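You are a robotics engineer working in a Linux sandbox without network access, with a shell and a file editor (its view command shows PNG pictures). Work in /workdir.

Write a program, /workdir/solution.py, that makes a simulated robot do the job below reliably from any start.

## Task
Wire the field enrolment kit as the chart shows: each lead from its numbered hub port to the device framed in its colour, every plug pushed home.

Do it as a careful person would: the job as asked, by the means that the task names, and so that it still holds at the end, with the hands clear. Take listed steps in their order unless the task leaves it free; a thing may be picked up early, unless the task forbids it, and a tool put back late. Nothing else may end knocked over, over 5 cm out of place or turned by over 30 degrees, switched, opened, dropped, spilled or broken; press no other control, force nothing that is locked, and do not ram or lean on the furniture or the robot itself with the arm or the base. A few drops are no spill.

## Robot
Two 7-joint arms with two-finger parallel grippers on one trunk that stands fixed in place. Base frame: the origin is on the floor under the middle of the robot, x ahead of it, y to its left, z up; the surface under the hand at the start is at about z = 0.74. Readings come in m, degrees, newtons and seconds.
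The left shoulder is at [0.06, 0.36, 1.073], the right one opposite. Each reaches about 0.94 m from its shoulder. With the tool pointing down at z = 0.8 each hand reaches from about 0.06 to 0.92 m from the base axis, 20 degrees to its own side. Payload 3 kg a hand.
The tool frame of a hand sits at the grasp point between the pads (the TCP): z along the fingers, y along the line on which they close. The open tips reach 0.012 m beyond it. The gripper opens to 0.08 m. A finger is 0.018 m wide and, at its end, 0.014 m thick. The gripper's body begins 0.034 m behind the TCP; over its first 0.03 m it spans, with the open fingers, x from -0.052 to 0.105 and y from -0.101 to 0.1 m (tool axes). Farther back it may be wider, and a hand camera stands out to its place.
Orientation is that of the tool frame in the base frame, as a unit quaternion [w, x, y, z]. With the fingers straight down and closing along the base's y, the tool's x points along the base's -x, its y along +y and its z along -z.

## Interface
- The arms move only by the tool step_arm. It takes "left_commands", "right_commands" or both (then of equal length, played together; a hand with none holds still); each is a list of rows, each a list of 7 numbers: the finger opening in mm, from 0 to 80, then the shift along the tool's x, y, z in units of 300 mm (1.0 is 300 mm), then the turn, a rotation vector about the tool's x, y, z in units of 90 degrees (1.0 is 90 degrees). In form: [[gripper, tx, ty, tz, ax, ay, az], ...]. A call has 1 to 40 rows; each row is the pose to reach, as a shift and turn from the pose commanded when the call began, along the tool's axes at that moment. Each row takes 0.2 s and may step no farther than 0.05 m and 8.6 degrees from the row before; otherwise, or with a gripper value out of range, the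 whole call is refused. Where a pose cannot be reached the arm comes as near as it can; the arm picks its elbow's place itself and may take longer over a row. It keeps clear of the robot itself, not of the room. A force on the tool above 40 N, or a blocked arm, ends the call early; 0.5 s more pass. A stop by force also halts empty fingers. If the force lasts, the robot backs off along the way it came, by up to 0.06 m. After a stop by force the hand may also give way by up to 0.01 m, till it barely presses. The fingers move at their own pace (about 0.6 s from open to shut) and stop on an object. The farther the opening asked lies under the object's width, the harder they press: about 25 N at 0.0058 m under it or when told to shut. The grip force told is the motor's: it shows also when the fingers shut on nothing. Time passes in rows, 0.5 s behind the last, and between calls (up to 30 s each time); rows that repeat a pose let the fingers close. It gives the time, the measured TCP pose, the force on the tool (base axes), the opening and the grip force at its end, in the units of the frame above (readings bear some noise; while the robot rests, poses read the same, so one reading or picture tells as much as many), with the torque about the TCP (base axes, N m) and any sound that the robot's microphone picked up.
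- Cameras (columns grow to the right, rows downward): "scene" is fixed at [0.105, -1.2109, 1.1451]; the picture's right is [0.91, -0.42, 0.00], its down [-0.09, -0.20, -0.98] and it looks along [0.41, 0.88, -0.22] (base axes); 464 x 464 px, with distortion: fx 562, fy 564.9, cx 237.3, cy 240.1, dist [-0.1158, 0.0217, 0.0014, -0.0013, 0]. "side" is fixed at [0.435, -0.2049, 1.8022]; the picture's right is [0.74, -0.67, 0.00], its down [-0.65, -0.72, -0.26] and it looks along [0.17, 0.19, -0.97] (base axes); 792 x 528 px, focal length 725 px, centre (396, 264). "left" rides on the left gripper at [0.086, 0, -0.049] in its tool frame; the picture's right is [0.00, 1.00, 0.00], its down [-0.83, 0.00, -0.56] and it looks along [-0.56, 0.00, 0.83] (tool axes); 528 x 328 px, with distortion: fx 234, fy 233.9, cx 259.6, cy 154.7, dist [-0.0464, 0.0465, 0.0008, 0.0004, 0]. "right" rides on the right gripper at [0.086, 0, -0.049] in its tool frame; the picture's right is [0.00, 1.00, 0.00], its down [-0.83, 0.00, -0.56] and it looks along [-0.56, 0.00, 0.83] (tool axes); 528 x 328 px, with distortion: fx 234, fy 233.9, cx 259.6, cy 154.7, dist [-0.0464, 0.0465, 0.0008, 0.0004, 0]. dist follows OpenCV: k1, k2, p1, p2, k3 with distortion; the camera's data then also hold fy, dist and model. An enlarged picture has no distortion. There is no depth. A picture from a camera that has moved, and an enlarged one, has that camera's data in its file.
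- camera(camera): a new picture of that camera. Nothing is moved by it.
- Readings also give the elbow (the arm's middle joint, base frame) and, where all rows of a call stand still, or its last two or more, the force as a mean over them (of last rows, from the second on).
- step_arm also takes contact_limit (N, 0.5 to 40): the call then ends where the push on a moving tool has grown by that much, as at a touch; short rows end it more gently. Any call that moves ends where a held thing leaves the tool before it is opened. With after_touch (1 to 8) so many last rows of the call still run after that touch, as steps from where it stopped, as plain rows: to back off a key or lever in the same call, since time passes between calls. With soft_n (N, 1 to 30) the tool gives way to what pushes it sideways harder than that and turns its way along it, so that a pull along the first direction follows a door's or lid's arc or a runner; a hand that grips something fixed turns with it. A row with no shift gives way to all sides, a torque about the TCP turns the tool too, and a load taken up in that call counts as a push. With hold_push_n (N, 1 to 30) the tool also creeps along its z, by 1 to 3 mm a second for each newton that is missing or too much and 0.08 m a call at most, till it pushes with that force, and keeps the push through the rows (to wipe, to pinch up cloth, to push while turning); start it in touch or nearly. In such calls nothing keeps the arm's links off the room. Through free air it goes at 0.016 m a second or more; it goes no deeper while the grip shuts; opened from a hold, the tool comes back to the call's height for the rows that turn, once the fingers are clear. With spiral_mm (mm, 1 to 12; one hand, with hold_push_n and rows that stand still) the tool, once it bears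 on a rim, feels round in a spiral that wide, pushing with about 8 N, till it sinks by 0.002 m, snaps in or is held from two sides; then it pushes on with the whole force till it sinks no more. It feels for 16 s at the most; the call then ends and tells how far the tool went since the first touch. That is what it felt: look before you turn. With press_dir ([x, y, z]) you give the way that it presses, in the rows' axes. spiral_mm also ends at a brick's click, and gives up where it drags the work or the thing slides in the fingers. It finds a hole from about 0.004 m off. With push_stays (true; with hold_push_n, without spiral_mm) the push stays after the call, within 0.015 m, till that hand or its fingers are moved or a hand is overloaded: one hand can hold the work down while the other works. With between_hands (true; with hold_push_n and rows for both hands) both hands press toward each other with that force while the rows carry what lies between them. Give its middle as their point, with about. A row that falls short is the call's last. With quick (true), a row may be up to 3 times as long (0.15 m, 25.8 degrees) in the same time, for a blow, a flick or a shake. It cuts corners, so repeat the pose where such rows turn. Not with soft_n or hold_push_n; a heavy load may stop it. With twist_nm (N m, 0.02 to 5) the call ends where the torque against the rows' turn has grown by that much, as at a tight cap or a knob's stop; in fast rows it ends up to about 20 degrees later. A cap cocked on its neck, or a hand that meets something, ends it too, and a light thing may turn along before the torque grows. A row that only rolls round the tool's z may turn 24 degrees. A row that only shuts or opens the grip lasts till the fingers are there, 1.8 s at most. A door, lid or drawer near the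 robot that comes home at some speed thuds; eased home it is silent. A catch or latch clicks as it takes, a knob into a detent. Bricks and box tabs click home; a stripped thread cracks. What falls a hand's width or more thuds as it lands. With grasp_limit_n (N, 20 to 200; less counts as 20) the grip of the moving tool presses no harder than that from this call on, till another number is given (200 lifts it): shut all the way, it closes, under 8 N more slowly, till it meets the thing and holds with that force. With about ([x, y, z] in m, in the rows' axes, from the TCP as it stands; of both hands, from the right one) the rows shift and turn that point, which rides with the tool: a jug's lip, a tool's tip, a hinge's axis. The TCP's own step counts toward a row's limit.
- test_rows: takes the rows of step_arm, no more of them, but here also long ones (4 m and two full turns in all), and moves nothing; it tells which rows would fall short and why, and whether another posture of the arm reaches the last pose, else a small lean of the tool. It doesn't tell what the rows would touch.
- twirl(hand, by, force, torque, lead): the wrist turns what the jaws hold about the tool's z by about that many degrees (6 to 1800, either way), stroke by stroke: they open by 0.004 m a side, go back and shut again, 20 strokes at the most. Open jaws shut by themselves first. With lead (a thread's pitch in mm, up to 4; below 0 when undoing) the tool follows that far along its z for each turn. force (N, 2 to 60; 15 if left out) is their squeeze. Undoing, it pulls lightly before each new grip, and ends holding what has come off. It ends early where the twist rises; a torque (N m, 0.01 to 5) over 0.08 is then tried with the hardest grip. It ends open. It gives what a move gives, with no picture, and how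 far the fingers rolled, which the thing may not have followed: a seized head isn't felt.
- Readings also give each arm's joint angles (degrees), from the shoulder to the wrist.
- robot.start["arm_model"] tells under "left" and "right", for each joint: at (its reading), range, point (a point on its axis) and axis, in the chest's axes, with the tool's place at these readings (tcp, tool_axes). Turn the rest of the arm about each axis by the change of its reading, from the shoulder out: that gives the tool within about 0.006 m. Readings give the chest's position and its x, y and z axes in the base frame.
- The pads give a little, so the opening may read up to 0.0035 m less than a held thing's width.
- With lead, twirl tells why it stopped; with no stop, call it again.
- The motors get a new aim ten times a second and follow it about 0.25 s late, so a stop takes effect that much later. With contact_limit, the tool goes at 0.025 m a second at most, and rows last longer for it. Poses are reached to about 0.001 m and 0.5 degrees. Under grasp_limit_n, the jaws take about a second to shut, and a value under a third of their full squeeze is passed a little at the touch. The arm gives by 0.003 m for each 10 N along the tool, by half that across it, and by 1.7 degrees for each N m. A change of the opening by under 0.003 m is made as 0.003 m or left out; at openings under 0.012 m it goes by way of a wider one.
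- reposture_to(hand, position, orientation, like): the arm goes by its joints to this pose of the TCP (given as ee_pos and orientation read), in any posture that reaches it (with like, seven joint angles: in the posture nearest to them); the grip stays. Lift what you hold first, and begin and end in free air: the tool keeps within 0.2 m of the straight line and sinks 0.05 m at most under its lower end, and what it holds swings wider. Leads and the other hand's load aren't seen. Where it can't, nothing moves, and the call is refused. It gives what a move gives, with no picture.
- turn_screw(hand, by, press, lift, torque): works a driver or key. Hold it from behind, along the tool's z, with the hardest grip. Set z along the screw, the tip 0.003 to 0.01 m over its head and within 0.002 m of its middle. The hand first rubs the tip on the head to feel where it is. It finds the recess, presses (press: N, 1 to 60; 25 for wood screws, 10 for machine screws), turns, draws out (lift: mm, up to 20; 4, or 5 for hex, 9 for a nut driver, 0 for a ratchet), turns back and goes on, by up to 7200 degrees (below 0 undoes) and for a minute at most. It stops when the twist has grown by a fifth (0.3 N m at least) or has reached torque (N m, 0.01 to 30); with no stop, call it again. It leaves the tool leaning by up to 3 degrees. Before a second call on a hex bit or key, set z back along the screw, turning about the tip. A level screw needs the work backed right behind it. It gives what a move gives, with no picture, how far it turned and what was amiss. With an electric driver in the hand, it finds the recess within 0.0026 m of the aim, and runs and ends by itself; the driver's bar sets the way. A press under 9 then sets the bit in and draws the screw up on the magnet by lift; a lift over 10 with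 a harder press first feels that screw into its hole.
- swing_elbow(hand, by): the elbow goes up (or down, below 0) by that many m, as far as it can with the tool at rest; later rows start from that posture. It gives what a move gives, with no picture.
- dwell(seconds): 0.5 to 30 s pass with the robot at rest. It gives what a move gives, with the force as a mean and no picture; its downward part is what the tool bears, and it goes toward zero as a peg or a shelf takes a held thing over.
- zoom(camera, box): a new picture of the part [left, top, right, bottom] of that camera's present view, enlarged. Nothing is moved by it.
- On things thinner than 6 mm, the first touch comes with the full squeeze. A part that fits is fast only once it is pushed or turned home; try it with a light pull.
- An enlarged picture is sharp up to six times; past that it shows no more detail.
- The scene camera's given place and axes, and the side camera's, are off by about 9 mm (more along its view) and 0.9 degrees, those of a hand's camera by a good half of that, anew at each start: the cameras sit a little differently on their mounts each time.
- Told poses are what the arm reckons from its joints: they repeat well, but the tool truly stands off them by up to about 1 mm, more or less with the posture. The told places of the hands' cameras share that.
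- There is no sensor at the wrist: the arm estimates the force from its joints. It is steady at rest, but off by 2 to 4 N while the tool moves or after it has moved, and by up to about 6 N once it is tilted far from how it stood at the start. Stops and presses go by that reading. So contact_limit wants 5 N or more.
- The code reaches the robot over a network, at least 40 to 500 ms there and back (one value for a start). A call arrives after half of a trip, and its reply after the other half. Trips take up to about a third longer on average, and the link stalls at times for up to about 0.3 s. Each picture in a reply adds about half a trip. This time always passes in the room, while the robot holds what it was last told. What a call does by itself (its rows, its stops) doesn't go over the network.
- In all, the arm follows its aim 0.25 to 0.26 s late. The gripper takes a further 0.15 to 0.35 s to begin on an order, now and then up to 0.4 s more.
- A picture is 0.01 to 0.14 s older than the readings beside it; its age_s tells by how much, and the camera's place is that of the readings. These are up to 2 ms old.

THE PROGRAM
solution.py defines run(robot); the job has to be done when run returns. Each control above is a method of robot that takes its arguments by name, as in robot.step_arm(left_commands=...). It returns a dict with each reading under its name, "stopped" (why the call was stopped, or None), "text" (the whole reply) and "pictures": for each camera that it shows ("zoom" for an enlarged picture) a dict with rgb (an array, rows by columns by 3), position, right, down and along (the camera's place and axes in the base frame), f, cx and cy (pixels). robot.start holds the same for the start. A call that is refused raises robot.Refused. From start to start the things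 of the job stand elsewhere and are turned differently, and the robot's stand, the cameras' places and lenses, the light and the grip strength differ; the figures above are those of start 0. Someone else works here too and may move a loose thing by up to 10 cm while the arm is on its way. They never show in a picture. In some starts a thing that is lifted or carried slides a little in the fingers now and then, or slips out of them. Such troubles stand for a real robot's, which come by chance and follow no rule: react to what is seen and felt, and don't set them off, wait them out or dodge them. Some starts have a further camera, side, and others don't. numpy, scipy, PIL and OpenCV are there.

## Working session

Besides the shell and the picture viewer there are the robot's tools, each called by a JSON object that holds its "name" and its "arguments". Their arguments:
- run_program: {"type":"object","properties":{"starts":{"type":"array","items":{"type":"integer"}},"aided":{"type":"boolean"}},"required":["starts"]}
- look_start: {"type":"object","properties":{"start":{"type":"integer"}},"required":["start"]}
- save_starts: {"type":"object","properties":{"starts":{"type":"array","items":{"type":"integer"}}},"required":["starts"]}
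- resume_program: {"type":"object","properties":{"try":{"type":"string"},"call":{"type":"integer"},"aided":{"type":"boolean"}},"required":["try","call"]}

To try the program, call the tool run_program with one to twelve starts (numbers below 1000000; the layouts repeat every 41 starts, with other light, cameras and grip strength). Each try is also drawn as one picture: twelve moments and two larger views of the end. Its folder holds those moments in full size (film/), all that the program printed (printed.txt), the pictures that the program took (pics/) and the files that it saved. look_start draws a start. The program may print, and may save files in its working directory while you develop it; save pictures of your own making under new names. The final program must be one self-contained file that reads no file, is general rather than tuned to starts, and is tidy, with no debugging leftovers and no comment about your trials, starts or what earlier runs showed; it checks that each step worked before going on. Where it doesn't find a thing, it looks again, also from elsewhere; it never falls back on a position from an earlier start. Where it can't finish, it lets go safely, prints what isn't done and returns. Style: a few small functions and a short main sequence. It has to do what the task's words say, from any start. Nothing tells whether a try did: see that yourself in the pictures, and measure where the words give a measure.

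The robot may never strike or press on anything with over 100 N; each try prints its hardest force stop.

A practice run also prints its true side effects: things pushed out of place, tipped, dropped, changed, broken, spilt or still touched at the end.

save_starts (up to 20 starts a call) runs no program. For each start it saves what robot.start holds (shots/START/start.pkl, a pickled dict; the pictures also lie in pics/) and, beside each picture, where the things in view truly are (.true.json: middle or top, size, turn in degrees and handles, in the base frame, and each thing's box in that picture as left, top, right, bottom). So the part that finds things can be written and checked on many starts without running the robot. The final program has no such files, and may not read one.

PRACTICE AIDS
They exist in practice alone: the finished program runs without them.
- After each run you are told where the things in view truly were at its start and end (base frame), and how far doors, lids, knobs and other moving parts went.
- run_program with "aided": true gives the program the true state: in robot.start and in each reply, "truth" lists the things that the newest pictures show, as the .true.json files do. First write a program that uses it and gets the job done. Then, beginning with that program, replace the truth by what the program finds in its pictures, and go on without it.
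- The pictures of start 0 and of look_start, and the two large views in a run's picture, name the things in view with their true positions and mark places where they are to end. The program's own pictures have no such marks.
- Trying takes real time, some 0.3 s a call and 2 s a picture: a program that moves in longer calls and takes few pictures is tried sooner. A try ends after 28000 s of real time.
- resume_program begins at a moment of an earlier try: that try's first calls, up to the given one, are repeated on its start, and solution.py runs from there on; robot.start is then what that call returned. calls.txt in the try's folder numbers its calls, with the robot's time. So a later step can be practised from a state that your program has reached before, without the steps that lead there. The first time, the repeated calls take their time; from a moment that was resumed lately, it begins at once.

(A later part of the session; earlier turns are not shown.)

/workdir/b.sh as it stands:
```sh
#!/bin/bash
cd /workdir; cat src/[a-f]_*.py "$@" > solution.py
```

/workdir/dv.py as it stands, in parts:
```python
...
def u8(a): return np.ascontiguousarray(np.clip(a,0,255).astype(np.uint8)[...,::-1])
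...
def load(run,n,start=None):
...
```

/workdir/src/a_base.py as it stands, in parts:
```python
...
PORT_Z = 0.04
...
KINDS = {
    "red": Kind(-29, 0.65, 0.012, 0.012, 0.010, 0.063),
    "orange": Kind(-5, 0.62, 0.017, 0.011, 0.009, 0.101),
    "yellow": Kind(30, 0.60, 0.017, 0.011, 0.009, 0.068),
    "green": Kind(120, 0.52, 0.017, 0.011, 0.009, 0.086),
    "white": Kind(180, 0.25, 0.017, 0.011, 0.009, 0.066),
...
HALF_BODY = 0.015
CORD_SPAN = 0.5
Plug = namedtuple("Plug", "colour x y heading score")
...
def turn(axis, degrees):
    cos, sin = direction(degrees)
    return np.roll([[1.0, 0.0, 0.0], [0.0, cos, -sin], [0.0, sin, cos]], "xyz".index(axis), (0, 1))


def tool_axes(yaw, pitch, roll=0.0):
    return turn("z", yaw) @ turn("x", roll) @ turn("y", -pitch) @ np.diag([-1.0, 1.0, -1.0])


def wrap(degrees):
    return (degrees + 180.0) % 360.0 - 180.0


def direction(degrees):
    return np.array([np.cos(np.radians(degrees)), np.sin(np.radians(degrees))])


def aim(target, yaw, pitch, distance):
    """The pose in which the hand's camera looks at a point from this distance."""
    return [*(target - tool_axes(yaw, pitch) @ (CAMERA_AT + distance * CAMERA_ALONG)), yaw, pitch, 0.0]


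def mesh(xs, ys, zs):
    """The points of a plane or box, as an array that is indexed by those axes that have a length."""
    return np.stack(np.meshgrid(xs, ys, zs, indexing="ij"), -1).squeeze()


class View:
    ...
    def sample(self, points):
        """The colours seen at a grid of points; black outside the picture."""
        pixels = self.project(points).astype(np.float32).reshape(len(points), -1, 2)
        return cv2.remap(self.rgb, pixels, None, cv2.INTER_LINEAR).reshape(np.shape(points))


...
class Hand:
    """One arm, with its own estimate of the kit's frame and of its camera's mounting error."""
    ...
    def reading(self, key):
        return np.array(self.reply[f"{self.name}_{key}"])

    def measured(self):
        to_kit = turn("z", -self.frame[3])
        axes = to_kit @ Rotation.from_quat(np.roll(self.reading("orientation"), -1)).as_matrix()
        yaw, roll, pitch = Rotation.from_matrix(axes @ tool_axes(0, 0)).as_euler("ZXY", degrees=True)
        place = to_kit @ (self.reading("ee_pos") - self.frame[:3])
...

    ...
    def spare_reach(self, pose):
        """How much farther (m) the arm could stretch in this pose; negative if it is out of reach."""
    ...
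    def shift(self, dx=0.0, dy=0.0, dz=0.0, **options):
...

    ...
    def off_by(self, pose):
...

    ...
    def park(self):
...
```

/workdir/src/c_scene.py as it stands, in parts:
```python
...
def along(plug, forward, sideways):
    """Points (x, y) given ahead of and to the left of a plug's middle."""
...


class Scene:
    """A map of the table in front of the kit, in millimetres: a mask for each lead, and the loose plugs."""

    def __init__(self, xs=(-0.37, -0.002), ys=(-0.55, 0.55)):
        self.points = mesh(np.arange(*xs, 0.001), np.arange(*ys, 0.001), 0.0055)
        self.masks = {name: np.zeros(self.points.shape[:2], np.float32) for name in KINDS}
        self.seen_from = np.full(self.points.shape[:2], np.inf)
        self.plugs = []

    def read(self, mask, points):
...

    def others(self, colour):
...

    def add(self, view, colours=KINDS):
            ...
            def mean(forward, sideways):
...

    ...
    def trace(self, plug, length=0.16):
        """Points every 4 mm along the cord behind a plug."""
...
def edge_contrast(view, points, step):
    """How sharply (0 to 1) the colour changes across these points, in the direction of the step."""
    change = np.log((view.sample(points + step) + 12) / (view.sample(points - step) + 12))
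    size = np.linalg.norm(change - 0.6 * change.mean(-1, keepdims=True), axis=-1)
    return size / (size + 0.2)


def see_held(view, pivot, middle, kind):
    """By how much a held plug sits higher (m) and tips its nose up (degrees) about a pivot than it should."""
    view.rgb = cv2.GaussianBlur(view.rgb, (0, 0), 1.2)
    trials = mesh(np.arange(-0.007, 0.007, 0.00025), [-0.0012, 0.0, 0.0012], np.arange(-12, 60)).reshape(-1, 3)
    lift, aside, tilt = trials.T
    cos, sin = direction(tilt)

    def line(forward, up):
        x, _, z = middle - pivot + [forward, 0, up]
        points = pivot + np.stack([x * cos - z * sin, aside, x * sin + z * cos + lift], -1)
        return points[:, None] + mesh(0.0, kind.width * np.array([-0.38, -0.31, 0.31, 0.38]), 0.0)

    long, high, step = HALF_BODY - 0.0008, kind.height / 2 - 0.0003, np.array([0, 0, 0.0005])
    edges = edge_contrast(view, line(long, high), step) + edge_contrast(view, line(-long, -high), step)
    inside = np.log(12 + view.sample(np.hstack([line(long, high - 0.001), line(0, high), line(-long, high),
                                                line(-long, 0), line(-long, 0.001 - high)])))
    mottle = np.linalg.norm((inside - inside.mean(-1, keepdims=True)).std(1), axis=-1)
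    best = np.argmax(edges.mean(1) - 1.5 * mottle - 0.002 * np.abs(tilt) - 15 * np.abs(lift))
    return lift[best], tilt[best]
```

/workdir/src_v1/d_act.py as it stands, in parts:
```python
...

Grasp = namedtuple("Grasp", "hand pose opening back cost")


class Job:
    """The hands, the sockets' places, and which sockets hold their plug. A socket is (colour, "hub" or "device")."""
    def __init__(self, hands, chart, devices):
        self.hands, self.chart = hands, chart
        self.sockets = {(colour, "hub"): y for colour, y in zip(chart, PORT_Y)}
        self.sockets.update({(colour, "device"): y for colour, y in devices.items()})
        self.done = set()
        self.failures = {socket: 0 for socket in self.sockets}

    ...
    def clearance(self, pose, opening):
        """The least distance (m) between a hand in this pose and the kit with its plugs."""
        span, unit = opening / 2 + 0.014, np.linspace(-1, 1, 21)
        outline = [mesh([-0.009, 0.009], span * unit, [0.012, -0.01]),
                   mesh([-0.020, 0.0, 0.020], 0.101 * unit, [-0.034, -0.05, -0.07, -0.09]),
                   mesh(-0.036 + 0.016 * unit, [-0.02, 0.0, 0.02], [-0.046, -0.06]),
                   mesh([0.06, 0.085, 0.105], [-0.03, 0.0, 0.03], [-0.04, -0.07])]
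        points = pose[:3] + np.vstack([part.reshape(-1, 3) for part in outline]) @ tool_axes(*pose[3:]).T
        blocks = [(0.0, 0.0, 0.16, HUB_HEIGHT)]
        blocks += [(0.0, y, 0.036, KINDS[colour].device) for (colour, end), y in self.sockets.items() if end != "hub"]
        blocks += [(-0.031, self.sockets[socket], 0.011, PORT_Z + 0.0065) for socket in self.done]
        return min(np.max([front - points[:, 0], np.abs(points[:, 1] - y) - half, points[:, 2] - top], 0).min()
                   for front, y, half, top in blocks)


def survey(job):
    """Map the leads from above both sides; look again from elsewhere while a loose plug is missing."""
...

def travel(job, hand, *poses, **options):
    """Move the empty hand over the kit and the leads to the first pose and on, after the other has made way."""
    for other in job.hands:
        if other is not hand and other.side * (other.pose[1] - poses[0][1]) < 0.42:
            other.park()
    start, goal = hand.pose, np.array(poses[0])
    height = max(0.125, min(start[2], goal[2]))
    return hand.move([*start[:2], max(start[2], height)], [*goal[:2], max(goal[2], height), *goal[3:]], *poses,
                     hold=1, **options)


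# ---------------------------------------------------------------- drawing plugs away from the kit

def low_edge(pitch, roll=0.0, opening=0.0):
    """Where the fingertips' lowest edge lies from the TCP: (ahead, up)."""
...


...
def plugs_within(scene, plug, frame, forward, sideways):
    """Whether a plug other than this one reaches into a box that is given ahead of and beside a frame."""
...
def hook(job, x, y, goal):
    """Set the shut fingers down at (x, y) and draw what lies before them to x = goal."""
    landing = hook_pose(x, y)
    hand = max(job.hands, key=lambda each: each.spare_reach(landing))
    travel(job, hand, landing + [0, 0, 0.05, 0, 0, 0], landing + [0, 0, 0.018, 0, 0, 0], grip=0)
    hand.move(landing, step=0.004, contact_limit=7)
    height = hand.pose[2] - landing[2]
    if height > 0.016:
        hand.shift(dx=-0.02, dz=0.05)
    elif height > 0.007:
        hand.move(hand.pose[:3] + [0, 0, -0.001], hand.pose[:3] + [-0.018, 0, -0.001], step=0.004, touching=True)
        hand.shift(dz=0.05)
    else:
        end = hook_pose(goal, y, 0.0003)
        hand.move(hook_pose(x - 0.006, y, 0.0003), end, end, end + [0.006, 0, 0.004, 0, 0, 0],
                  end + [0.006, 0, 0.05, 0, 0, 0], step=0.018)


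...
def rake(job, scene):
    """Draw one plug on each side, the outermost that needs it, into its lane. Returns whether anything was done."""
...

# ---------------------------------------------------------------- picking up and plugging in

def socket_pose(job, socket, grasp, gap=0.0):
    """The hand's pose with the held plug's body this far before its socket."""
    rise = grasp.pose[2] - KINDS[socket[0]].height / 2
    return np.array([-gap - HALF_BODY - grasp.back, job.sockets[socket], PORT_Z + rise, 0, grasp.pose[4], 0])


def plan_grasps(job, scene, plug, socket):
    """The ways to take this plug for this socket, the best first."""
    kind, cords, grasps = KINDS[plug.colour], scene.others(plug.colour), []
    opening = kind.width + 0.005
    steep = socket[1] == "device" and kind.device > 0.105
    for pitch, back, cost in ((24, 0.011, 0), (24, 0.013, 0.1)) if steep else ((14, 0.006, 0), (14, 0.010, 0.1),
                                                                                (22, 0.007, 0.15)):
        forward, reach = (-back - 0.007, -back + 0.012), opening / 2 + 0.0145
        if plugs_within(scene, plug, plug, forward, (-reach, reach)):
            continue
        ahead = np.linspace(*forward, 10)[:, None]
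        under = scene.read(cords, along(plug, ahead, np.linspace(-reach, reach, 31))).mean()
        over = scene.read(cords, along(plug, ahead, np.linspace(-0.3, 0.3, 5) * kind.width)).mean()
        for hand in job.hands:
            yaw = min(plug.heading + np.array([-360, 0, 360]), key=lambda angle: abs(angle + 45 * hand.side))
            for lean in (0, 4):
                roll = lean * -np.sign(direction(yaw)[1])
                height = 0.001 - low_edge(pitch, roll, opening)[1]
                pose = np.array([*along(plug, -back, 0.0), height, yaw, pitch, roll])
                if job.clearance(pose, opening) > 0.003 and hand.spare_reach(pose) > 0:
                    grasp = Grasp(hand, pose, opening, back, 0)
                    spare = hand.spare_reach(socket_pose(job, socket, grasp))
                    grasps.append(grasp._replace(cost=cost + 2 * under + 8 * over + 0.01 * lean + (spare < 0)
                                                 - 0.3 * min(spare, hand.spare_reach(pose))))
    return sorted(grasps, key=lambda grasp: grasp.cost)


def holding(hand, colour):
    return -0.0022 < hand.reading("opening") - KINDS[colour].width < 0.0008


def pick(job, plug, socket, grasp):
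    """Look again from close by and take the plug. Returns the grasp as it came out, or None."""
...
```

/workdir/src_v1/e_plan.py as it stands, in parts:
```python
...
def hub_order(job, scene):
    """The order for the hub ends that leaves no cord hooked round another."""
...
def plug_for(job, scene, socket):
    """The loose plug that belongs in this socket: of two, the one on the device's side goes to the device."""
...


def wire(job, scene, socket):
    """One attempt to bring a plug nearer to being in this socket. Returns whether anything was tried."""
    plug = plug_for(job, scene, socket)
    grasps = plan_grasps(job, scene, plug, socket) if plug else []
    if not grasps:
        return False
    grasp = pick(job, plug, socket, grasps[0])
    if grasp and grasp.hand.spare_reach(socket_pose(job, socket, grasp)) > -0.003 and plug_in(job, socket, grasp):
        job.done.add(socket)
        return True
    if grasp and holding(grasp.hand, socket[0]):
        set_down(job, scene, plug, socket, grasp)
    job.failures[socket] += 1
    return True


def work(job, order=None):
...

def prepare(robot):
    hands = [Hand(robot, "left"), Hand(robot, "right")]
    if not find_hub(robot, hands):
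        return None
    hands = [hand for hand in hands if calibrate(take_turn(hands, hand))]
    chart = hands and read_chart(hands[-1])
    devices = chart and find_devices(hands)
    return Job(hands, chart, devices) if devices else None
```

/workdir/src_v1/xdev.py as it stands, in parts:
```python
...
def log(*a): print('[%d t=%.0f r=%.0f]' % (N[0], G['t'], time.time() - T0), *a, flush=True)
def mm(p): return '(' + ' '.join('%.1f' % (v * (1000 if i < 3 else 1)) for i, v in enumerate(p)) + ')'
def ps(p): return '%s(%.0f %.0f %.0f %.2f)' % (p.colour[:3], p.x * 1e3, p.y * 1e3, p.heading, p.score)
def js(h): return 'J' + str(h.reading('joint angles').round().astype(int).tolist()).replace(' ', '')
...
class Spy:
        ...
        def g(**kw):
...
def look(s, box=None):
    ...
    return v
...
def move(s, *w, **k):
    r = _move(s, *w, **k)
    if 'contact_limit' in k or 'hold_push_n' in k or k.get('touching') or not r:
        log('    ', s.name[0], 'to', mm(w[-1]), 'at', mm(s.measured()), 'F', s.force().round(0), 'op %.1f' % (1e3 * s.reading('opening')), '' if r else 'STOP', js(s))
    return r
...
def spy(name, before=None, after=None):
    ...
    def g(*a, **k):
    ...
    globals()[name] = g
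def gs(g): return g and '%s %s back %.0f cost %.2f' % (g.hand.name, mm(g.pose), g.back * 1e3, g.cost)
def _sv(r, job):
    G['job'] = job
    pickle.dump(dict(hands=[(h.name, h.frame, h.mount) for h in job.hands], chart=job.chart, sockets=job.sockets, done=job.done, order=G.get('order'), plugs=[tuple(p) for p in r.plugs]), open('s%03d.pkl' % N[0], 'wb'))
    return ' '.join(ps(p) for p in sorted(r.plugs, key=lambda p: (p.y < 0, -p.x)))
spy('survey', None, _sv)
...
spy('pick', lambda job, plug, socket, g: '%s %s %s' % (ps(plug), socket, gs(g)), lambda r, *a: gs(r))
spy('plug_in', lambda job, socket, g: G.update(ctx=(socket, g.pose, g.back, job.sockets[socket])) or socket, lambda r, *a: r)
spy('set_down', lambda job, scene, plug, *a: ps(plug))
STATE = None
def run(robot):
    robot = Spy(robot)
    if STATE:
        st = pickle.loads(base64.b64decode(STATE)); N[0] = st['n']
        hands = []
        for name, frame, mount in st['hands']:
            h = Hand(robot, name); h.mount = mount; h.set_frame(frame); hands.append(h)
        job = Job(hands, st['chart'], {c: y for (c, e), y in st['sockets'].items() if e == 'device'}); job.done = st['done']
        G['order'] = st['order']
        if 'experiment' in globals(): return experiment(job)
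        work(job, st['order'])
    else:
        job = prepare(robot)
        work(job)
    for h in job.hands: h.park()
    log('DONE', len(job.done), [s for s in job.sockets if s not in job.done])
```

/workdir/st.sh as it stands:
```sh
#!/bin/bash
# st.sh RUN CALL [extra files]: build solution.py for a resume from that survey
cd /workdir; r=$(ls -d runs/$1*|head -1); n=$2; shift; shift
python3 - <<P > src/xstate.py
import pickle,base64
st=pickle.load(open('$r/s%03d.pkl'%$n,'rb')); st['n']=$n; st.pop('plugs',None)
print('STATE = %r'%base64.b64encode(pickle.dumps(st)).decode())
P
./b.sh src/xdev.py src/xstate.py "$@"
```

View /workdir/v/m.png

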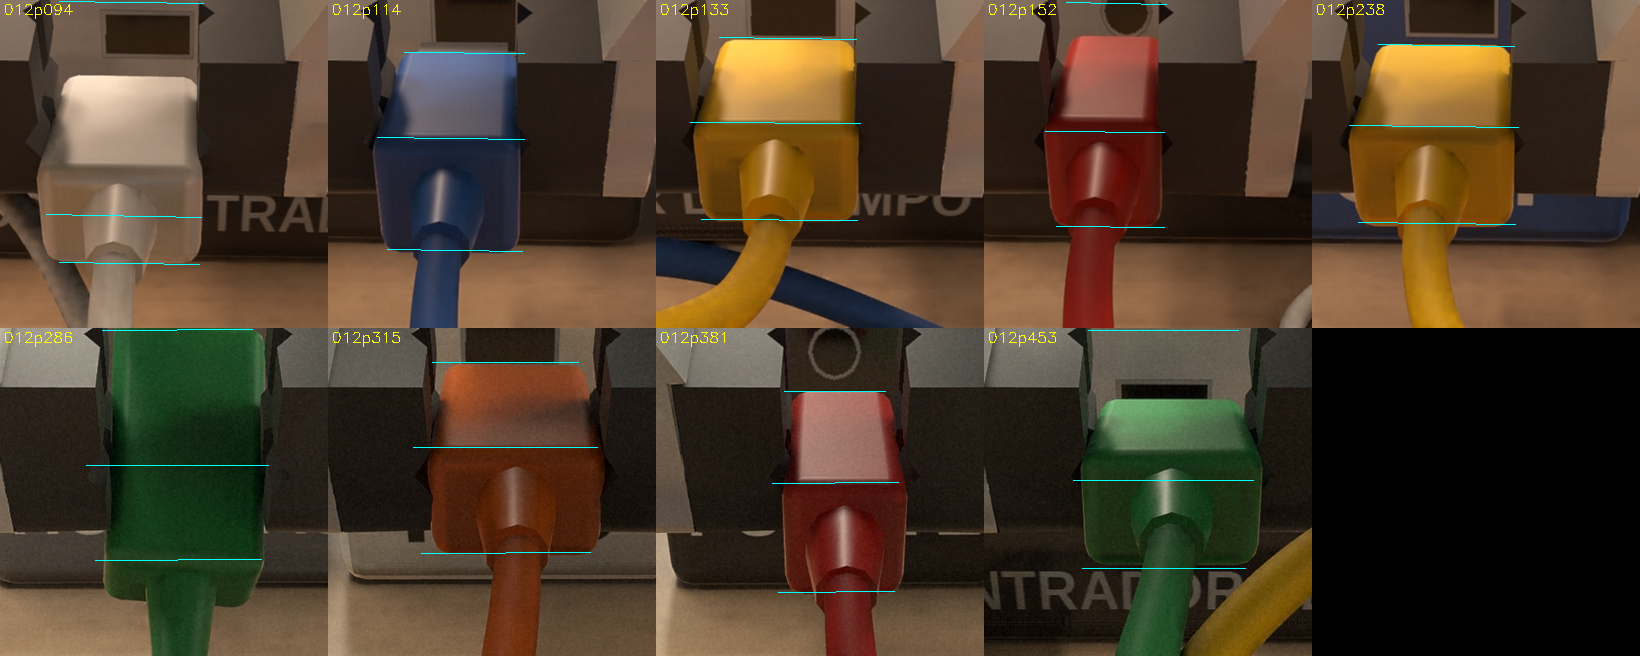

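```bash
cd /workdir && python3 - <<'E'
c=open('src/c_scene.py').read()
c=c.replace('''    change = np.log((view.sample(points + step) + 12) / (view.sample(points - step) + 12))
    size = np.linalg.norm(change - 0.6 * change.mean(-1, keepdims=True), axis=-1)
    return size / (size + 0.2)
''','''    sides = np.array([view.sample(points + step), view.sample(points - step)])
    change = np.log((sides[0] + 12) / (sides[1] + 12)) * (sides.sum(-1, keepdims=True) > 0).all(0)
    size = np.linalg.norm(change - 0.6 * change.mean(-1, keepdims=True), axis=-1)
    return np.minimum(size / 0.25, 0.85) + 0.15 * size / (size + 0.3)
''')
c=c.replace("edges.mean(1) - 1.5 * mottle - 0.002 * np.abs(tilt) - 15 * np.abs(lift)","edges.mean(1) - 2 * mottle - 0.007 * np.abs(tilt) - 25 * np.abs(lift)")
c=c.replace('''    inside = np.log(12 + view.sample(np.hstack([line(long, high - 0.001), line(0, high), line(-long, high),
                                                line(-long, 0), line(-long, 0.001 - high)])))
    mottle = np.linalg.norm((inside - inside.mean(-1, keepdims=True)).std(1), axis=-1)
''','''    inside = np.log(12 + view.sample(np.hstack([line(long, high - 0.001), line(0, high), line(-long, high),
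                                                line(-long, 0), line(-long, 0.001 - high)])))
    mottle = np.linalg.norm((inside - inside.mean(-1, keepdims=True)).std(1), axis=-1)
''')
open('src/c_scene.py','w').write(c)
a=open('src/a_base.py').read()
open('src/a_base.py','w').write(a)
E
./b.sh; python3 t_held.py 012
```

```text
012_start0/p094_plug_in.pkl ('white', 'hub') lift -1.0 tilt 2 true dx -3.3 dz -0.1 tilt 0 0.08s
012_start0/p114_plug_in.pkl ('blue', 'hub') lift 0.0 tilt 0 [] 0.05s
012_start0/p133_plug_in.pkl ('yellow', 'hub') lift 0.3 tilt 0 true dx -0.0 dz 0.2 tilt 0 0.06s
012_start0/p152_plug_in.pkl ('red', 'hub') lift 0.0 tilt 0 true dx -0.8 dz 0.1 tilt 0 0.05s
012_start0/p238_plug_in.pkl ('yellow', 'device') lift 1.0 tilt -1 true dx -0.3 dz 0.6 tilt 0 0.05s
012_start0/p286_plug_in.pkl ('green', 'device') lift 1.3 tilt 9 true dx 2.9 dz -1.9 tilt 37 0.05s
012_start0/p315_plug_in.pkl ('orange', 'device') lift 1.0 tilt 0 true dx 0.3 dz 0.3 tilt 0 0.05s
012_start0/p381_plug_in.pkl ('red', 'device') lift 0.0 tilt 0 true dx -0.9 dz 0.0 tilt 0 0.05s
012_start0/p453_plug_in.pkl ('green', 'hub') lift 0.5 tilt 0 true dx -2.0 dz 0.1 tilt 0 0.06s
```

```bash
cd /workdir && python3 - <<'E'
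d=open('src/d_act.py').read()
head,rest=d.split("# ---------------------------------------------------------------- picking up and plugging in")
head=head.replace('Grasp = namedtuple("Grasp", "hand pose opening back cost")\n\n\n','')
head=head.replace("self.failures = {socket: 0 for socket in self.sockets}","self.attempts = {socket: [] for socket in self.sockets}")
head=head.replace("blocks += [(-0.031, self.sockets[socket], 0.011, PORT_Z + 0.0065) for socket in self.done]",
 "blocks += [(-0.031, self.sockets[socket], KINDS[socket[0]].width / 2, PORT_Z + 0.0065) for socket in self.done]")
old=head[head.index("def travel("):head.index("# ---------------------------------------------------------------- drawing")]
new='''def make_way(job, hand, y):
    for other in job.hands:
        if other is not hand and other.side * (other.pose[1] - y) < 0.42:
            other.park()


def travel(job, hand, *poses, **options):
    """Move the empty hand over the kit and the leads to the first pose and on. Returns whether it got there."""
    goal = np.array(poses[0])
    make_way(job, hand, goal[1])
    for again in (False, True):
        if again or abs(hand.reading("joint angles")[2]) > 70:
            hand.unwind()
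        height = max(0.125, min(hand.pose[2], goal[2]))
        hand.move([*hand.pose[:2], max(hand.pose[2], height)], [*goal[:2], max(goal[2], height), *goal[3:]], *poses,
                  hold=1, **options)
        if hand.off_by(poses[-1]) < 0.005:
            return True
    return False


'''
head=head.replace(old,new)
head=head.replace('''    travel(job, hand, landing + [0, 0, 0.05, 0, 0, 0], landing + [0, 0, 0.018, 0, 0, 0], grip=0)
    hand.move(landing, step=0.004, contact_limit=7)
''','''    if travel(job, hand, landing + [0, 0, 0.05, 0, 0, 0], landing + [0, 0, 0.02, 0, 0, 0], grip=0):
        hand.move(landing, step=0.004, contact_limit=7)
''')
rest='''# ---------------------------------------------------------------- picking up

# The hand's pose on the lying plug, this far back from its middle and turned by spin from its heading.
Grasp = namedtuple("Grasp", "hand pose opening back spin cost")
# (pitch, back, spin, cost): holds that fit a socket, then holds that only serve to lay the plug elsewhere.
HOLDS = [(14, 0.006, 0, 0.0), (14, 0.010, 0, 0.1), (24, 0.007, 0, 0.1), (24, 0.011, 0, 0.15), (32, 0.009, 0, 0.25)]
HOLDS += [(8, back, spin, 1.2 + abs(back) * 5)
          for back in (-0.009, 0.003, 0.027, 0.044, 0.06, 0.076) for spin in (0, 180)]


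def on_body(grasp):
    return grasp.back < HALF_BODY


def fits_socket(grasp):
    return grasp.spin == 0 and 0.005 < grasp.back < HALF_BODY


def pose_at(spot, grasp):
    """The hand's pose that lays the held plug on a spot."""
    yaw = grasp.pose[3] + wrap(spot.heading + grasp.spin - grasp.pose[3])
    return np.array([*along(spot, -grasp.back, 0.0), grasp.pose[2], yaw, grasp.pose[4], 0])


def socket_pose(job, socket, grasp, gap=0.0):
    """The hand's pose with the held plug's body this far before its socket."""
    rise = grasp.pose[2] - KINDS[socket[0]].height / 2
    return np.array([-gap - HALF_BODY - grasp.back, job.sockets[socket], PORT_Z + rise, 0, grasp.pose[4], 0])


def can_insert(job, socket, grasp):
    home = socket_pose(job, socket, grasp)
    return (fits_socket(grasp) and home[4] > 5 and grasp.hand.spare_reach(home) > -0.002
            and job.clearance(home, KINDS[socket[0]].width) > 0.001)


def hold_place(scene, plug, back):
    """The place and heading of a lead this far back from its plug's middle."""
    if back < 0.03:
        return Plug(plug.colour, *along(plug, -back, 0.0), plug.heading, 0)
    cord, index = scene.trace(plug), round((back - 0.024) / 0.004)
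    ahead = cord[index - 2] - cord[index + 2]
    return Plug(plug.colour, *cord[index], np.degrees(np.arctan2(ahead[1], ahead[0])), 0)


def plan_grasps(job, scene, plug, socket, holds=HOLDS):
    """The ways to take this plug for this socket, the best first."""
    cords, grasps = scene.others(plug.colour), []
    for pitch, back, spin, cost in holds:
        width = KINDS[plug.colour].width if back < HALF_BODY else 0.007
        opening, place = width + 0.005, hold_place(scene, plug, back)
        place = place._replace(heading=place.heading + spin)
        forward, reach = (-0.007, 0.013), opening / 2 + 0.0145
        if plugs_within(scene, plug, place, forward, (-reach, reach)):
            continue
        ahead = np.linspace(*forward, 10)[:, None]
        under = scene.read(cords, along(place, ahead, np.linspace(-reach, reach, 31))).mean()
        over = scene.read(cords, along(place, ahead, np.linspace(-0.3, 0.3, 5) * width)).mean()
        for hand, lean in itertools.product(job.hands, (0, 4)):
            yaw = wrap(place.heading + 45 * hand.side) - 45 * hand.side
            roll = lean * -np.sign(direction(yaw)[1])
            height = (0.004 if under > 0.02 and back < 0.03 else 0.001) - low_edge(pitch, roll, opening)[1]
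            pose = np.array([place.x, place.y, height, yaw, pitch, roll])
            if hand.spare_reach(pose) > 0 and job.clearance(pose, opening) > 0.003:
                grasp = Grasp(hand, pose, opening, back, spin, 0)
                spare = min(hand.spare_reach(socket_pose(job, socket, grasp)), hand.spare_reach(pose))
                tried = sum((hand, back, spin) == earlier for earlier in job.attempts[socket])
                relay = fits_socket(grasp) and not can_insert(job, socket, grasp)
                grasps.append(grasp._replace(cost=cost + (2 if back < 0.03 else 12) * under + 8 * over + 0.01 * lean
                                             + 0.7 * tried + 0.9 * relay - 0.3 * spare))
    return sorted(grasps, key=lambda grasp: grasp.cost)


def grips(hand, size):
    """Whether the shut fingers hold something of this size."""
    return -0.0017 < hand.reading("opening") - size < 0.0006


def holding(grasp, kind):
    if on_body(grasp):
        return grips(grasp.hand, kind.width) or grips(grasp.hand, kind.height)
    return 0.002 < grasp.hand.reading("opening") < 0.0075


def pick(job, plug, socket, grasp):
    """Look again from close by and take the plug. Returns the grasp as it came out, or None."""
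    hand = grasp.hand
    if not travel(job, hand, aim([plug.x, plug.y, 0.005], grasp.pose[3], 14, 0.16), grip=1000 * grasp.opening):
        return None
    scene = Scene((max(plug.x - 0.12, -0.37), min(plug.x + 0.12, -0.002)), (plug.y - 0.12, plug.y + 0.12))
    seen = [each for each in scene.add(hand.look()).plugs
            if each.colour == plug.colour and np.hypot(each.x - plug.x, each.y - plug.y) < 0.02]
    grasps = [each for plug in seen[:1] for each in plan_grasps(job, scene, plug, socket)
              if each.hand is hand and each.cost < grasp.cost + 0.8 and abs(each.pose[3] - grasp.pose[3]) < 45]
    if not grasps:
        return None
    grasp = grasps[0]
    above = grasp.pose + [0, 0, 0.016, 0, 0, 0]
    hand.move(above + [0, 0, 0.035, 0, 0, 0], above, grip=1000 * grasp.opening, hold=1)
    if hand.off_by(above) < 0.003:
        hand.move(grasp.pose, step=0.004, contact_limit=7)
    if hand.off_by(grasp.pose) < 0.007:
        hand.shift(grip=0, hold=1, touching=True)
        if holding(grasp, KINDS[plug.colour]):
            return grasp._replace(pose=hand.measured())
        hand.shift(grip=1000 * grasp.opening, hold=1)
    hand.shift(dz=0.06)
    return None


# ---------------------------------------------------------------- plugging in and laying down

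def carry(job, hand, goal):
    """Take the held plug to a pose before the kit, by a way that lays the slack cord down without a twist."""
    start, across = hand.pose, goal[1] - hand.pose[1]
    make_way(job, hand, goal[1])
    bight = [min(start[0] + 0.25 * abs(across), -0.1), start[1] + 0.4 * across, 0.062, 0.4 * start[3]]
    front = [np.clip(start[0], -0.2, -0.15), goal[1], 0.06, *goal[3:]]
    hand.move([*start[:2], 0.04], bight, front, goal, step=0.03, hold=1)
    return hand.off_by(goal) < 0.005


def regauge(grasp, kind):
    """The grasp, corrected by a picture of how the plug really sits between the fingers."""
    hand = grasp.hand
    pose = hand.measured()
    pivot = pose[:3] + 0.008 * tool_axes(*pose[3:])[:, 2]
    middle = pose[:3] + [grasp.back, 0, kind.height / 2 - grasp.pose[2]]
    lift, tilt = see_held(hand.look([170, 195, 362, 314]), pivot, middle, kind)
    if abs(tilt) <= 5:
        return grasp._replace(pose=grasp.pose - [0, 0, lift + 0.02 * direction(tilt)[1], 0, 0, 0])
    back, _, up = middle - pivot + turn("y", tilt) @ (pivot - pose[:3] + [0, 0, lift])
    return grasp._replace(back=back, pose=np.array([*grasp.pose[:2], kind.height / 2 - up, 0, pose[4] - tilt, 0]))


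def push_home(hand, rim):
    """Push the plug ever harder until it snaps in, unless its tip stays on the socket's rim."""
    for force in (16, 20, 24, 28, 31, 33):
        x = hand.measured()[0]
        if hand.snapped or (force > 24 and x < rim + 0.004):
            break
        hand.move([x + force / 3300], step=0.004, hold=1, touching=True)
    return hand.snapped


def let_go(hand, kind):
    hand.move(hand.measured()[:1], touching=True)
    hand.shift(grip=1000 * kind.width + 6, hold=1)
    hand.move(hand.pose[:3] + [-0.004, 0, 0.02], hand.pose[:3] + [-0.02, 0, 0.06])


def plug_in(job, socket, grasp):
    """Carry the held plug to its socket and push it home. Returns the grasp as it is now."""
    hand, kind = grasp.hand, KINDS[socket[0]]
    arrived = carry(job, hand, socket_pose(job, socket, grasp, kind.tip + 0.022))
    for feel in (False, True):
        if not arrived or not grips(hand, kind.width):
            break
        grasp = regauge(grasp, kind)
        if not can_insert(job, socket, grasp):
            break
        rim, hand.snapped = socket_pose(job, socket, grasp, kind.tip), False
        hand.move(rim - [0.012, 0, 0, 0, 0, 0], rim - [0.005, 0, 0, 0, 0, 0], hold=1)
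        hand.move(socket_pose(job, socket, grasp), step=0.002, contact_limit=7)
        if feel:
            hand.shift(hold=9, hold_push_n=18, spiral_mm=4, press_dir=tool_axes(*hand.pose[3:])[0].tolist())
            hand.pose = hand.measured()
        if push_home(hand, rim[0]):
            let_go(hand, kind)
            job.done.add(socket)
            break
        hand.move([rim[0] - 0.008], rim - [0.022, 0, 0, 0, 0, 0], step=0.01, hold=1)
    return grasp


def far_end(job, scene, plug):
    """Where the other end of this plug's lead is, and whether it is plugged in."""
    for socket in job.done:
        if socket[0] == plug.colour:
            return np.array([-2 * HALF_BODY, job.sockets[socket]]), True
    ends = [[other.x, other.y] for other in scene.plugs if other.colour == plug.colour]
    return np.array(ends[0] if ends else scene.trace(plug, CORD_SPAN)[-1]), False


def free_spot(job, scene, plug, socket, grasp, stretch):
    """The hand's pose that lays the held plug where it is easy to take again, with its cord stretched if asked."""
    hand, (anchor, plugged), spots = grasp.hand, far_end(job, scene, plug), []
    cords = scene.others(plug.colour)
    for x, y in itertools.product(np.arange(-0.27, -0.11, 0.015), np.arange(-0.52, 0.53, 0.02)):
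        span, outward = np.hypot(x - anchor[0], y - anchor[1]), np.degrees(np.arctan2(y - anchor[1], x - anchor[0]))
        for heading in (outward,) if stretch else (plug.heading, np.clip(plug.heading, -50, 50)):
            spot = Plug(plug.colour, x, y, heading, 0)
            pose, box = pose_at(spot, grasp), along(spot, np.linspace(-0.03, 0.03, 13)[:, None], np.linspace(-0.025, 0.025, 13))
            if (span < CORD_SPAN + 0.05 * (not plugged) and np.hypot(x - plug.x, y - plug.y) > 0.03
                    and hand.spare_reach(pose) > 0):
                cost = 0.6 * np.linalg.norm(pose[:2] - hand.pose[:2]) + 0.001 * abs(pose[3] - hand.pose[3])
                spots.append((cost + scene.read(cords, box).mean() + 4 * stretch * max(CORD_SPAN - span, 0), spot))
    for _, spot in sorted(spots):
        pose = pose_at(spot, grasp)
        if (not plugs_within(scene, plug, spot, (-0.03 - grasp.back, 0.035), (-0.032, 0.032))
                and job.clearance(pose, grasp.opening) > 0.003
                and any(can_insert(job, socket, each) for each in plan_grasps(job, scene, spot, socket, HOLDS[:4]))):
            return pose
    return pose_at(plug, grasp)


def lay_down(job, scene, plug, socket, grasp):
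    """Lay the held plug on a free spot. One that lay on its side rolls flat once its cord is stretched."""
    hand, kind = grasp.hand, KINDS[plug.colour]
    scene.plugs = [other for other in scene.plugs if other != plug]
    grasp = grasp._replace(pose=np.array([*grasp.pose[:3], hand.pose[3], max(grasp.pose[4], -20), 0]))
    pose = free_spot(job, scene, plug, socket, grasp, on_body(grasp) and not grips(hand, kind.width))
    make_way(job, hand, pose[1])
    hand.move([min(hand.pose[0], -0.08), hand.pose[1], 0.06], [*pose[:2], 0.06, *pose[3:]], step=0.02, contact_limit=12)
    hand.move([*hand.pose[:2], pose[2] + 0.016])
    hand.move([*hand.pose[:2], pose[2]], step=0.004, contact_limit=7)
    hand.shift(grip=1000 * grasp.opening + 4, hold=3)
    hand.shift(dz=0.06)
'''
open('src/d_act.py','w').write(head+rest)

e=open('src/e_plan.py').read()
old=e[e.index("def wire("):e.index("def prepare(")]
new='''def advance(job, scene, socket):
    """One attempt to bring a plug nearer to being in this socket. Returns whether there was anything to try."""
    plug, attempts = plug_for(job, scene, socket), job.attempts[socket]
    grasps = plan_grasps(job, scene, plug, socket) if plug else []
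    if not (grasps and (fits_socket(grasps[0]) or len(attempts) % 2)) and rake(job, scene):
        attempts.append(None)
        return True
    if not grasps:
        return False
    grasp = pick(job, plug, socket, grasps[0])
    attempts.append(None if grasp else (grasps[0].hand, grasps[0].back, grasps[0].spin))
    kind = KINDS[plug.colour]
    if grasp and grips(grasp.hand, kind.width) and can_insert(job, socket, grasp):
        grasp = plug_in(job, socket, grasp)
    if grasp and socket not in job.done and grasp.hand.reading("opening") > 0.002:
        lay_down(job, scene, plug, socket, grasp)
    return True


def wire(job, order):
    """Plug in the hub ends in this order and then the device ends; a stubborn one waits for the others."""
    sockets = [(colour, "hub") for colour in order]
    sockets += sorted(((colour, "device") for colour in KINDS), key=lambda socket: abs(job.sockets[socket]))
    while True:
        todo = [socket for socket in sockets if socket not in job.done and len(job.attempts[socket]) < 15]
        scene = todo and survey(job)
        if not any(advance(job, scene, socket) for socket in sorted(todo, key=lambda each: len(job.attempts[each]) // 5)):
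            return


def spread_out(job):
    """Draw the plugs away from the kit and from each other. Returns the order for the hub ends."""
    scene = survey(job)
    order = hub_order(job, scene)
    for _ in range(14):
        if not rake(job, scene):
            break
        scene = survey(job)
    return order


'''
e=e.replace(old,new)
open('src/e_plan.py','w').write(e)

x=open('src/xdev.py').read()
x=x.replace("def gs(g): return g and '%s %s back %.0f cost %.2f' % (g.hand.name, mm(g.pose), g.back * 1e3, g.cost)","def gs(g): return g and '%s %s back %.0f spin %d cost %.2f' % (g.hand.name, mm(g.pose), g.back * 1e3, g.spin, g.cost)")
x=x.replace("""    return ' '.join(ps(p) for p in sorted(r.plugs, key=lambda p: (p.y < 0, -p.x)))""","""    now = sorted(r.plugs, key=lambda p: (p.y < 0, -p.x)); old = G.get('plugs', []); G['plugs'] = now
    same = lambda p, ps_: any(p.colour == q.colour and np.hypot(p.x - q.x, p.y - q.y) < 0.004 and abs(wrap(p.heading - q.heading)) < 8 for q in ps_)
    odd = [t for t in (job.hands[0].robot.truth or []) if 'plug' in t['name'] and 0.7475 < t['centre'][2] < 0.77]
    return '%d: ' % len(now) + ' '.join(ps(p) for p in now if not same(p, old)) + ''.join(' ^%s%.0f' % (t['name'][:3], (t['centre'][2] - .74) * 1e3) for t in odd)""")
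x=x.replace("""spy('plug_in', lambda job, socket, g: G.update(ctx=(socket, g.pose, g.back, job.sockets[socket])) or socket, lambda r, *a: r)
spy('set_down', lambda job, scene, plug, *a: ps(plug))""","""spy('plug_in', lambda job, socket, g: G.update(sock=socket) or socket, lambda r, job, socket, g: socket in job.done)
spy('regauge', lambda g, kind: G.update(ctx=(G['sock'], g.pose, g.back, 0)) or '', None) if 0 else None
_rg = regauge
def regauge(g, kind):
    G['ctx'] = (G['sock'], g.pose, g.back, 0); return _rg(g, kind)
spy('see_held', None, lambda r, *a: 'lift %.1f tilt %.0f' % (r[0] * 1e3, r[1]))
spy('lay_down', lambda job, scene, plug, *a: ps(plug))
spy('free_spot', None, lambda r, *a: (mm(r), a[-1]))
_un = Hand.unwind
def unwind(s):
    a = js(s); _un(s); log('unwind', s.name, a, js(s))
Hand.unwind = unwind""")
x=x.replace("spy('regauge', lambda g, kind: G.update(ctx=(G['sock'], g.pose, g.back, 0)) or '', None) if 0 else None\n","")
x=x.replace("        work(job, st['order'])","        order = st['order']\n        if st.get('rake'): spread_out(job)")
x=x.replace("        work(job)\n","        order = spread_out(job)\n    wire(job, order)\n")
x=x.replace("'' if r else 'STOP', js(s))","'' if r else 'STOP')")
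open('src/xdev.py','w').write(x)
E
./b.sh src/xdev.py; python3 - <<'E'
from dv import *
import time
np.set_printoptions(suppress=True,precision=3)
for n in (86,231):
    job,sc,vs=load('012',n)
    for s in job.sockets:
        if s in job.done: continue
        p=S.plug_for(job,sc,s); t0=time.time(); g=S.plan_grasps(job,sc,p,s)
        print(s,S.ps(p),len(g),g and S.gs(g[0]),g and S.can_insert(job,s,g[0]),'%.2fs'%(time.time()-t0))
for s in (('white','device'),('blue','device')):
    job,sc,vs=load('012',231)
    p=S.plug_for(job,sc,s); g=S.plan_grasps(job,sc,p,s)[0]; g.hand.pose=g.pose; sc.plugs.remove(p)
    for st in (True,False):
        t0=time.time(); print(S.free_spot(job,sc,p,s,g,st),time.time()-t0)
v=vs[0]; P=S.mesh(np.arange(.1,-.45,-.001),np.arange(.75,-.75,-.001),0.)
im=u8(np.maximum(vs[0].sample(P)*(P[...,1:2]>0),vs[1].sample(P)*(P[...,1:2]<=0))+np.maximum(vs[1].sample(P)*(P[...,1:2]>0),vs[0].sample(P)*(P[...,1:2]<=0))*0) if vs[0].origin[1]>0 else u8(np.where(P[...,1:2]>0,vs[1].sample(P),vs[0].sample(P)))
for y in range(-700,701,100): cv2.line(im,(750-y,0),(750-y,550),(0,255,255),1)
for x in range(-400,1,100): cv2.line(im,(0,100-x),(1500,100-x),(0,255,255),1)
cv2.imwrite('v/m.png',im)
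E
```

```text
('red', 'hub') red(-177 -351 -88 0.97) 26 right (-177.2 -345.0 14.8 -88.0 14.0 0.0) back 6 spin 0 cost -0.01 True 0.05s
('orange', 'hub') ora(-131 -180 -102 0.88) 34 right (-129.8 -173.8 17.8 -102.0 14.0 0.0) back 6 spin 0 cost 0.27 True 0.06s
('white', 'hub') whi(-132 293 101 0.81) 48 right (-130.5 286.8 17.8 101.0 14.0 -0.0) back 6 spin 0 cost 0.04 True 0.07s
('green', 'hub') gre(-254 -199 -92 0.98) 55 right (-253.5 -193.3 14.8 -92.0 14.0 0.0) back 6 spin 0 cost -0.01 True 0.07s
('yellow', 'hub') yel(-149 156 102 0.98) 46 right (-147.8 150.5 17.8 102.0 14.0 -0.0) back 6 spin 0 cost 0.09 True 0.06s
('purple', 'hub') pur(-222 263 88 1.00) 38 right (-222.2 257.0 14.8 88.0 14.0 -0.0) back 6 spin 0 cost -0.02 True 0.05s
('blue', 'hub') blu(-165 271 101 0.98) 46 right (-163.5 264.8 17.8 101.0 14.0 -0.0) back 6 spin 0 cost 0.22 True 0.06s
('orange', 'device') ora(-128 355 96 0.88) 22 left (-127.4 349.4 16.6 96.0 14.0 -4.0) back 6 spin 0 cost 0.03 True 0.05s
('green', 'device') gre(-172 340 81 0.96) 35 left (-172.6 333.7 14.8 81.0 14.0 -0.0) back 6 spin 0 cost -0.01 True 0.05s
('red', 'device') red(-212 191 105 0.96) 46 right (-210.8 185.5 17.8 105.0 14.0 -0.0) back 6 spin 0 cost 1.27 False 0.07s
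('yellow', 'device') yel(-129 -381 -84 0.97) 34 right (-129.6 -375.4 14.8 -84.0 14.0 0.0) back 6 spin 0 cost -0.03 True 0.07s
('white', 'device') whi(-123 -258 -93 0.96) 24 right (-122.7 -251.7 17.8 -93.0 14.0 0.0) back 6 spin 0 cost 0.10 True 0.06s
('blue', 'device') blu(-161 -267 -96 0.96) 28 right (-160.4 -260.7 17.8 -96.0 14.0 0.0) back 6 spin 0 cost 0.32 True 0.06s
('purple', 'device') pur(-231 -280 -99 1.00) 34 right (-228.9 -269.1 17.5 -99.0 24.0 4.0) back 11 spin 0 cost 0.19 True 0.07s
('orange', 'hub') ora(-126 -179 -113 0.89) 14 right (-125.2 -176.6 17.1 67.0 8.0 -0.0) back 3 spin 180 cost 1.29 False 0.05s
('green', 'hub') gre(-254 -199 -95 0.98) 55 right (-253.1 -193.4 14.8 -95.0 14.0 0.0) back 6 spin 0 cost -0.01 True 0.08s
('purple', 'hub') pur(-224 264 88 1.00) 42 right (-224.2 257.7 14.8 88.0 14.0 -0.0) back 6 spin 0 cost -0.02 True 0.06s
('orange', 'device') ora(-127 348 101 0.92) 35 left (-125.9 342.1 16.6 101.0 14.0 -4.0) back 6 spin 0 cost 0.04 True 0.06s
('green', 'device') gre(-173 341 82 0.95) 53 left (-173.8 335.4 14.8 82.0 14.0 -0.0) back 6 spin 0 cost -0.01 True 0.08s
('red', 'device') red(-200 230 150 0.99) 64 left (-195.1 227.0 17.8 -210.0 14.0 -0.0) back 6 spin 0 cost 0.08 True 0.08s
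('yellow', 'device') yel(-129 -401 -74 0.98) 28 right (-130.3 -395.6 14.8 -74.0 14.0 0.0) back 6 spin 0 cost -0.04 True 0.05s
('white', 'device') whi(-126 -269 -99 0.84) 26 right (-125.4 -263.1 17.8 -99.0 14.0 0.0) back 6 spin 0 cost 0.09 True 0.05s
('blue', 'device') blu(-168 -311 -94 0.98) 34 right (-167.9 -305.3 17.8 -94.0 14.0 0.0) back 6 spin 0 cost 0.21 True 0.05s
('purple', 'device') pur(-231 -281 -98 1.00) 34 right (-229.1 -270.1 17.5 -98.0 24.0 4.0) back 11 spin 0 cost 0.18 True 0.06s
[0 t=0 r=4] free_spot -> ('(-222.6 -414.5 17.8 -113.1 14.0 0.0)', True)
[  -0.223   -0.414    0.018 -113.063   14.       0.   ] 0.08829331398010254
[0 t=0 r=5] free_spot -> ('(-119.1 -294.1 17.8 -99.0 14.0 0.0)', False)
[ -0.119  -0.294   0.018 -99.     14.      0.   ] 0.17670249938964844
[0 t=0 r=6] free_spot -> ('(-266.9 -514.8 17.8 -120.6 14.0 0.0)', True)
[  -0.267   -0.515    0.018 -120.589   14.       0.   ] 0.08601212501525879
[0 t=0 r=6] free_spot -> ('(-209.6 -334.0 17.8 -94.0 14.0 0.0)', False)
[ -0.21   -0.334   0.018 -94.     14.      0.   ] 0.18061518669128418
```

View /workdir/v/m.png

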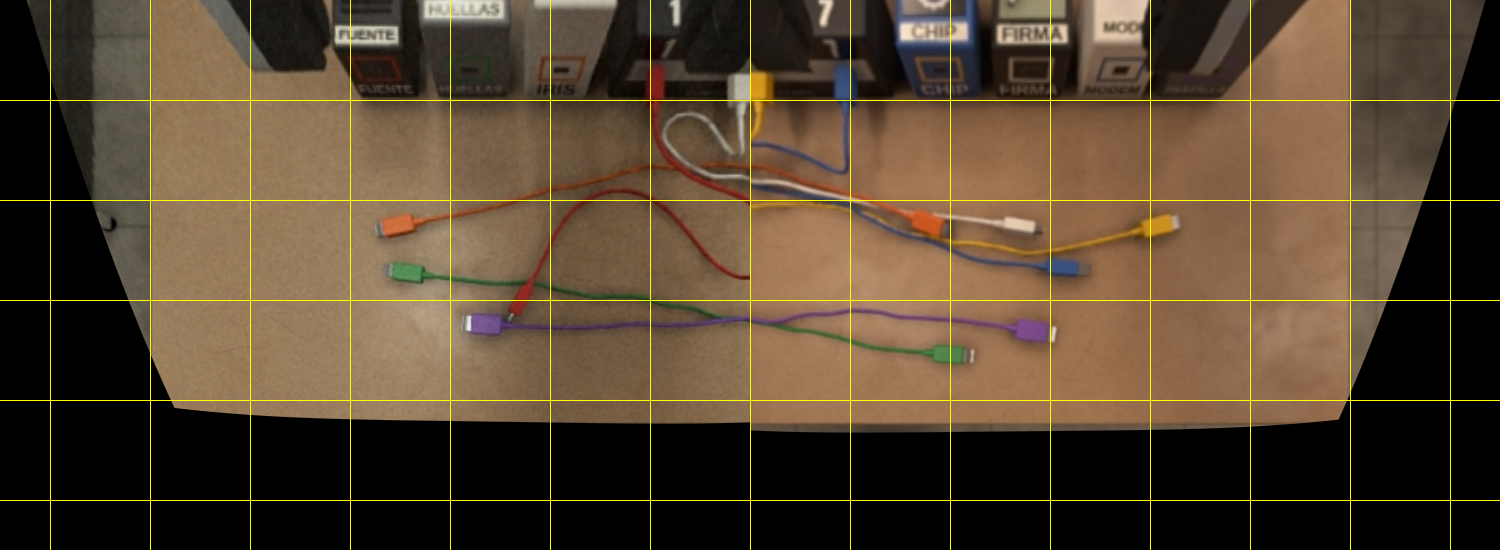

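```bash
cd /workdir && sed -i 's/xs=(-0.37, -0.002), ys=(-0.55, 0.55)/xs=(-0.34, -0.002), ys=(-0.58, 0.58)/' src/c_scene.py && ./st.sh 012 86 && python3 -c "import solution" && cat > lg.sh <<'E'
#!/bin/bash
# lg.sh RUN [from to]: condensed log
cd /workdir; for r in runs/$1*; do [ -d $r ] || continue; echo "== $r"; awk -F'[[ ]' -v a=${2:-0} -v b=${3:-99999} '!/^\[/ || ($2>=a && $2<=b)' $r/printed.txt | sed -E 's/ t=[0-9]+ r=([0-9]+)\]/ \1]/; s/\.0([ )])/\1/g; s/ +/ /g' | cut -c1-${W:-230}; done
E
chmod +x lg.sh
```

```text
(no output)
```

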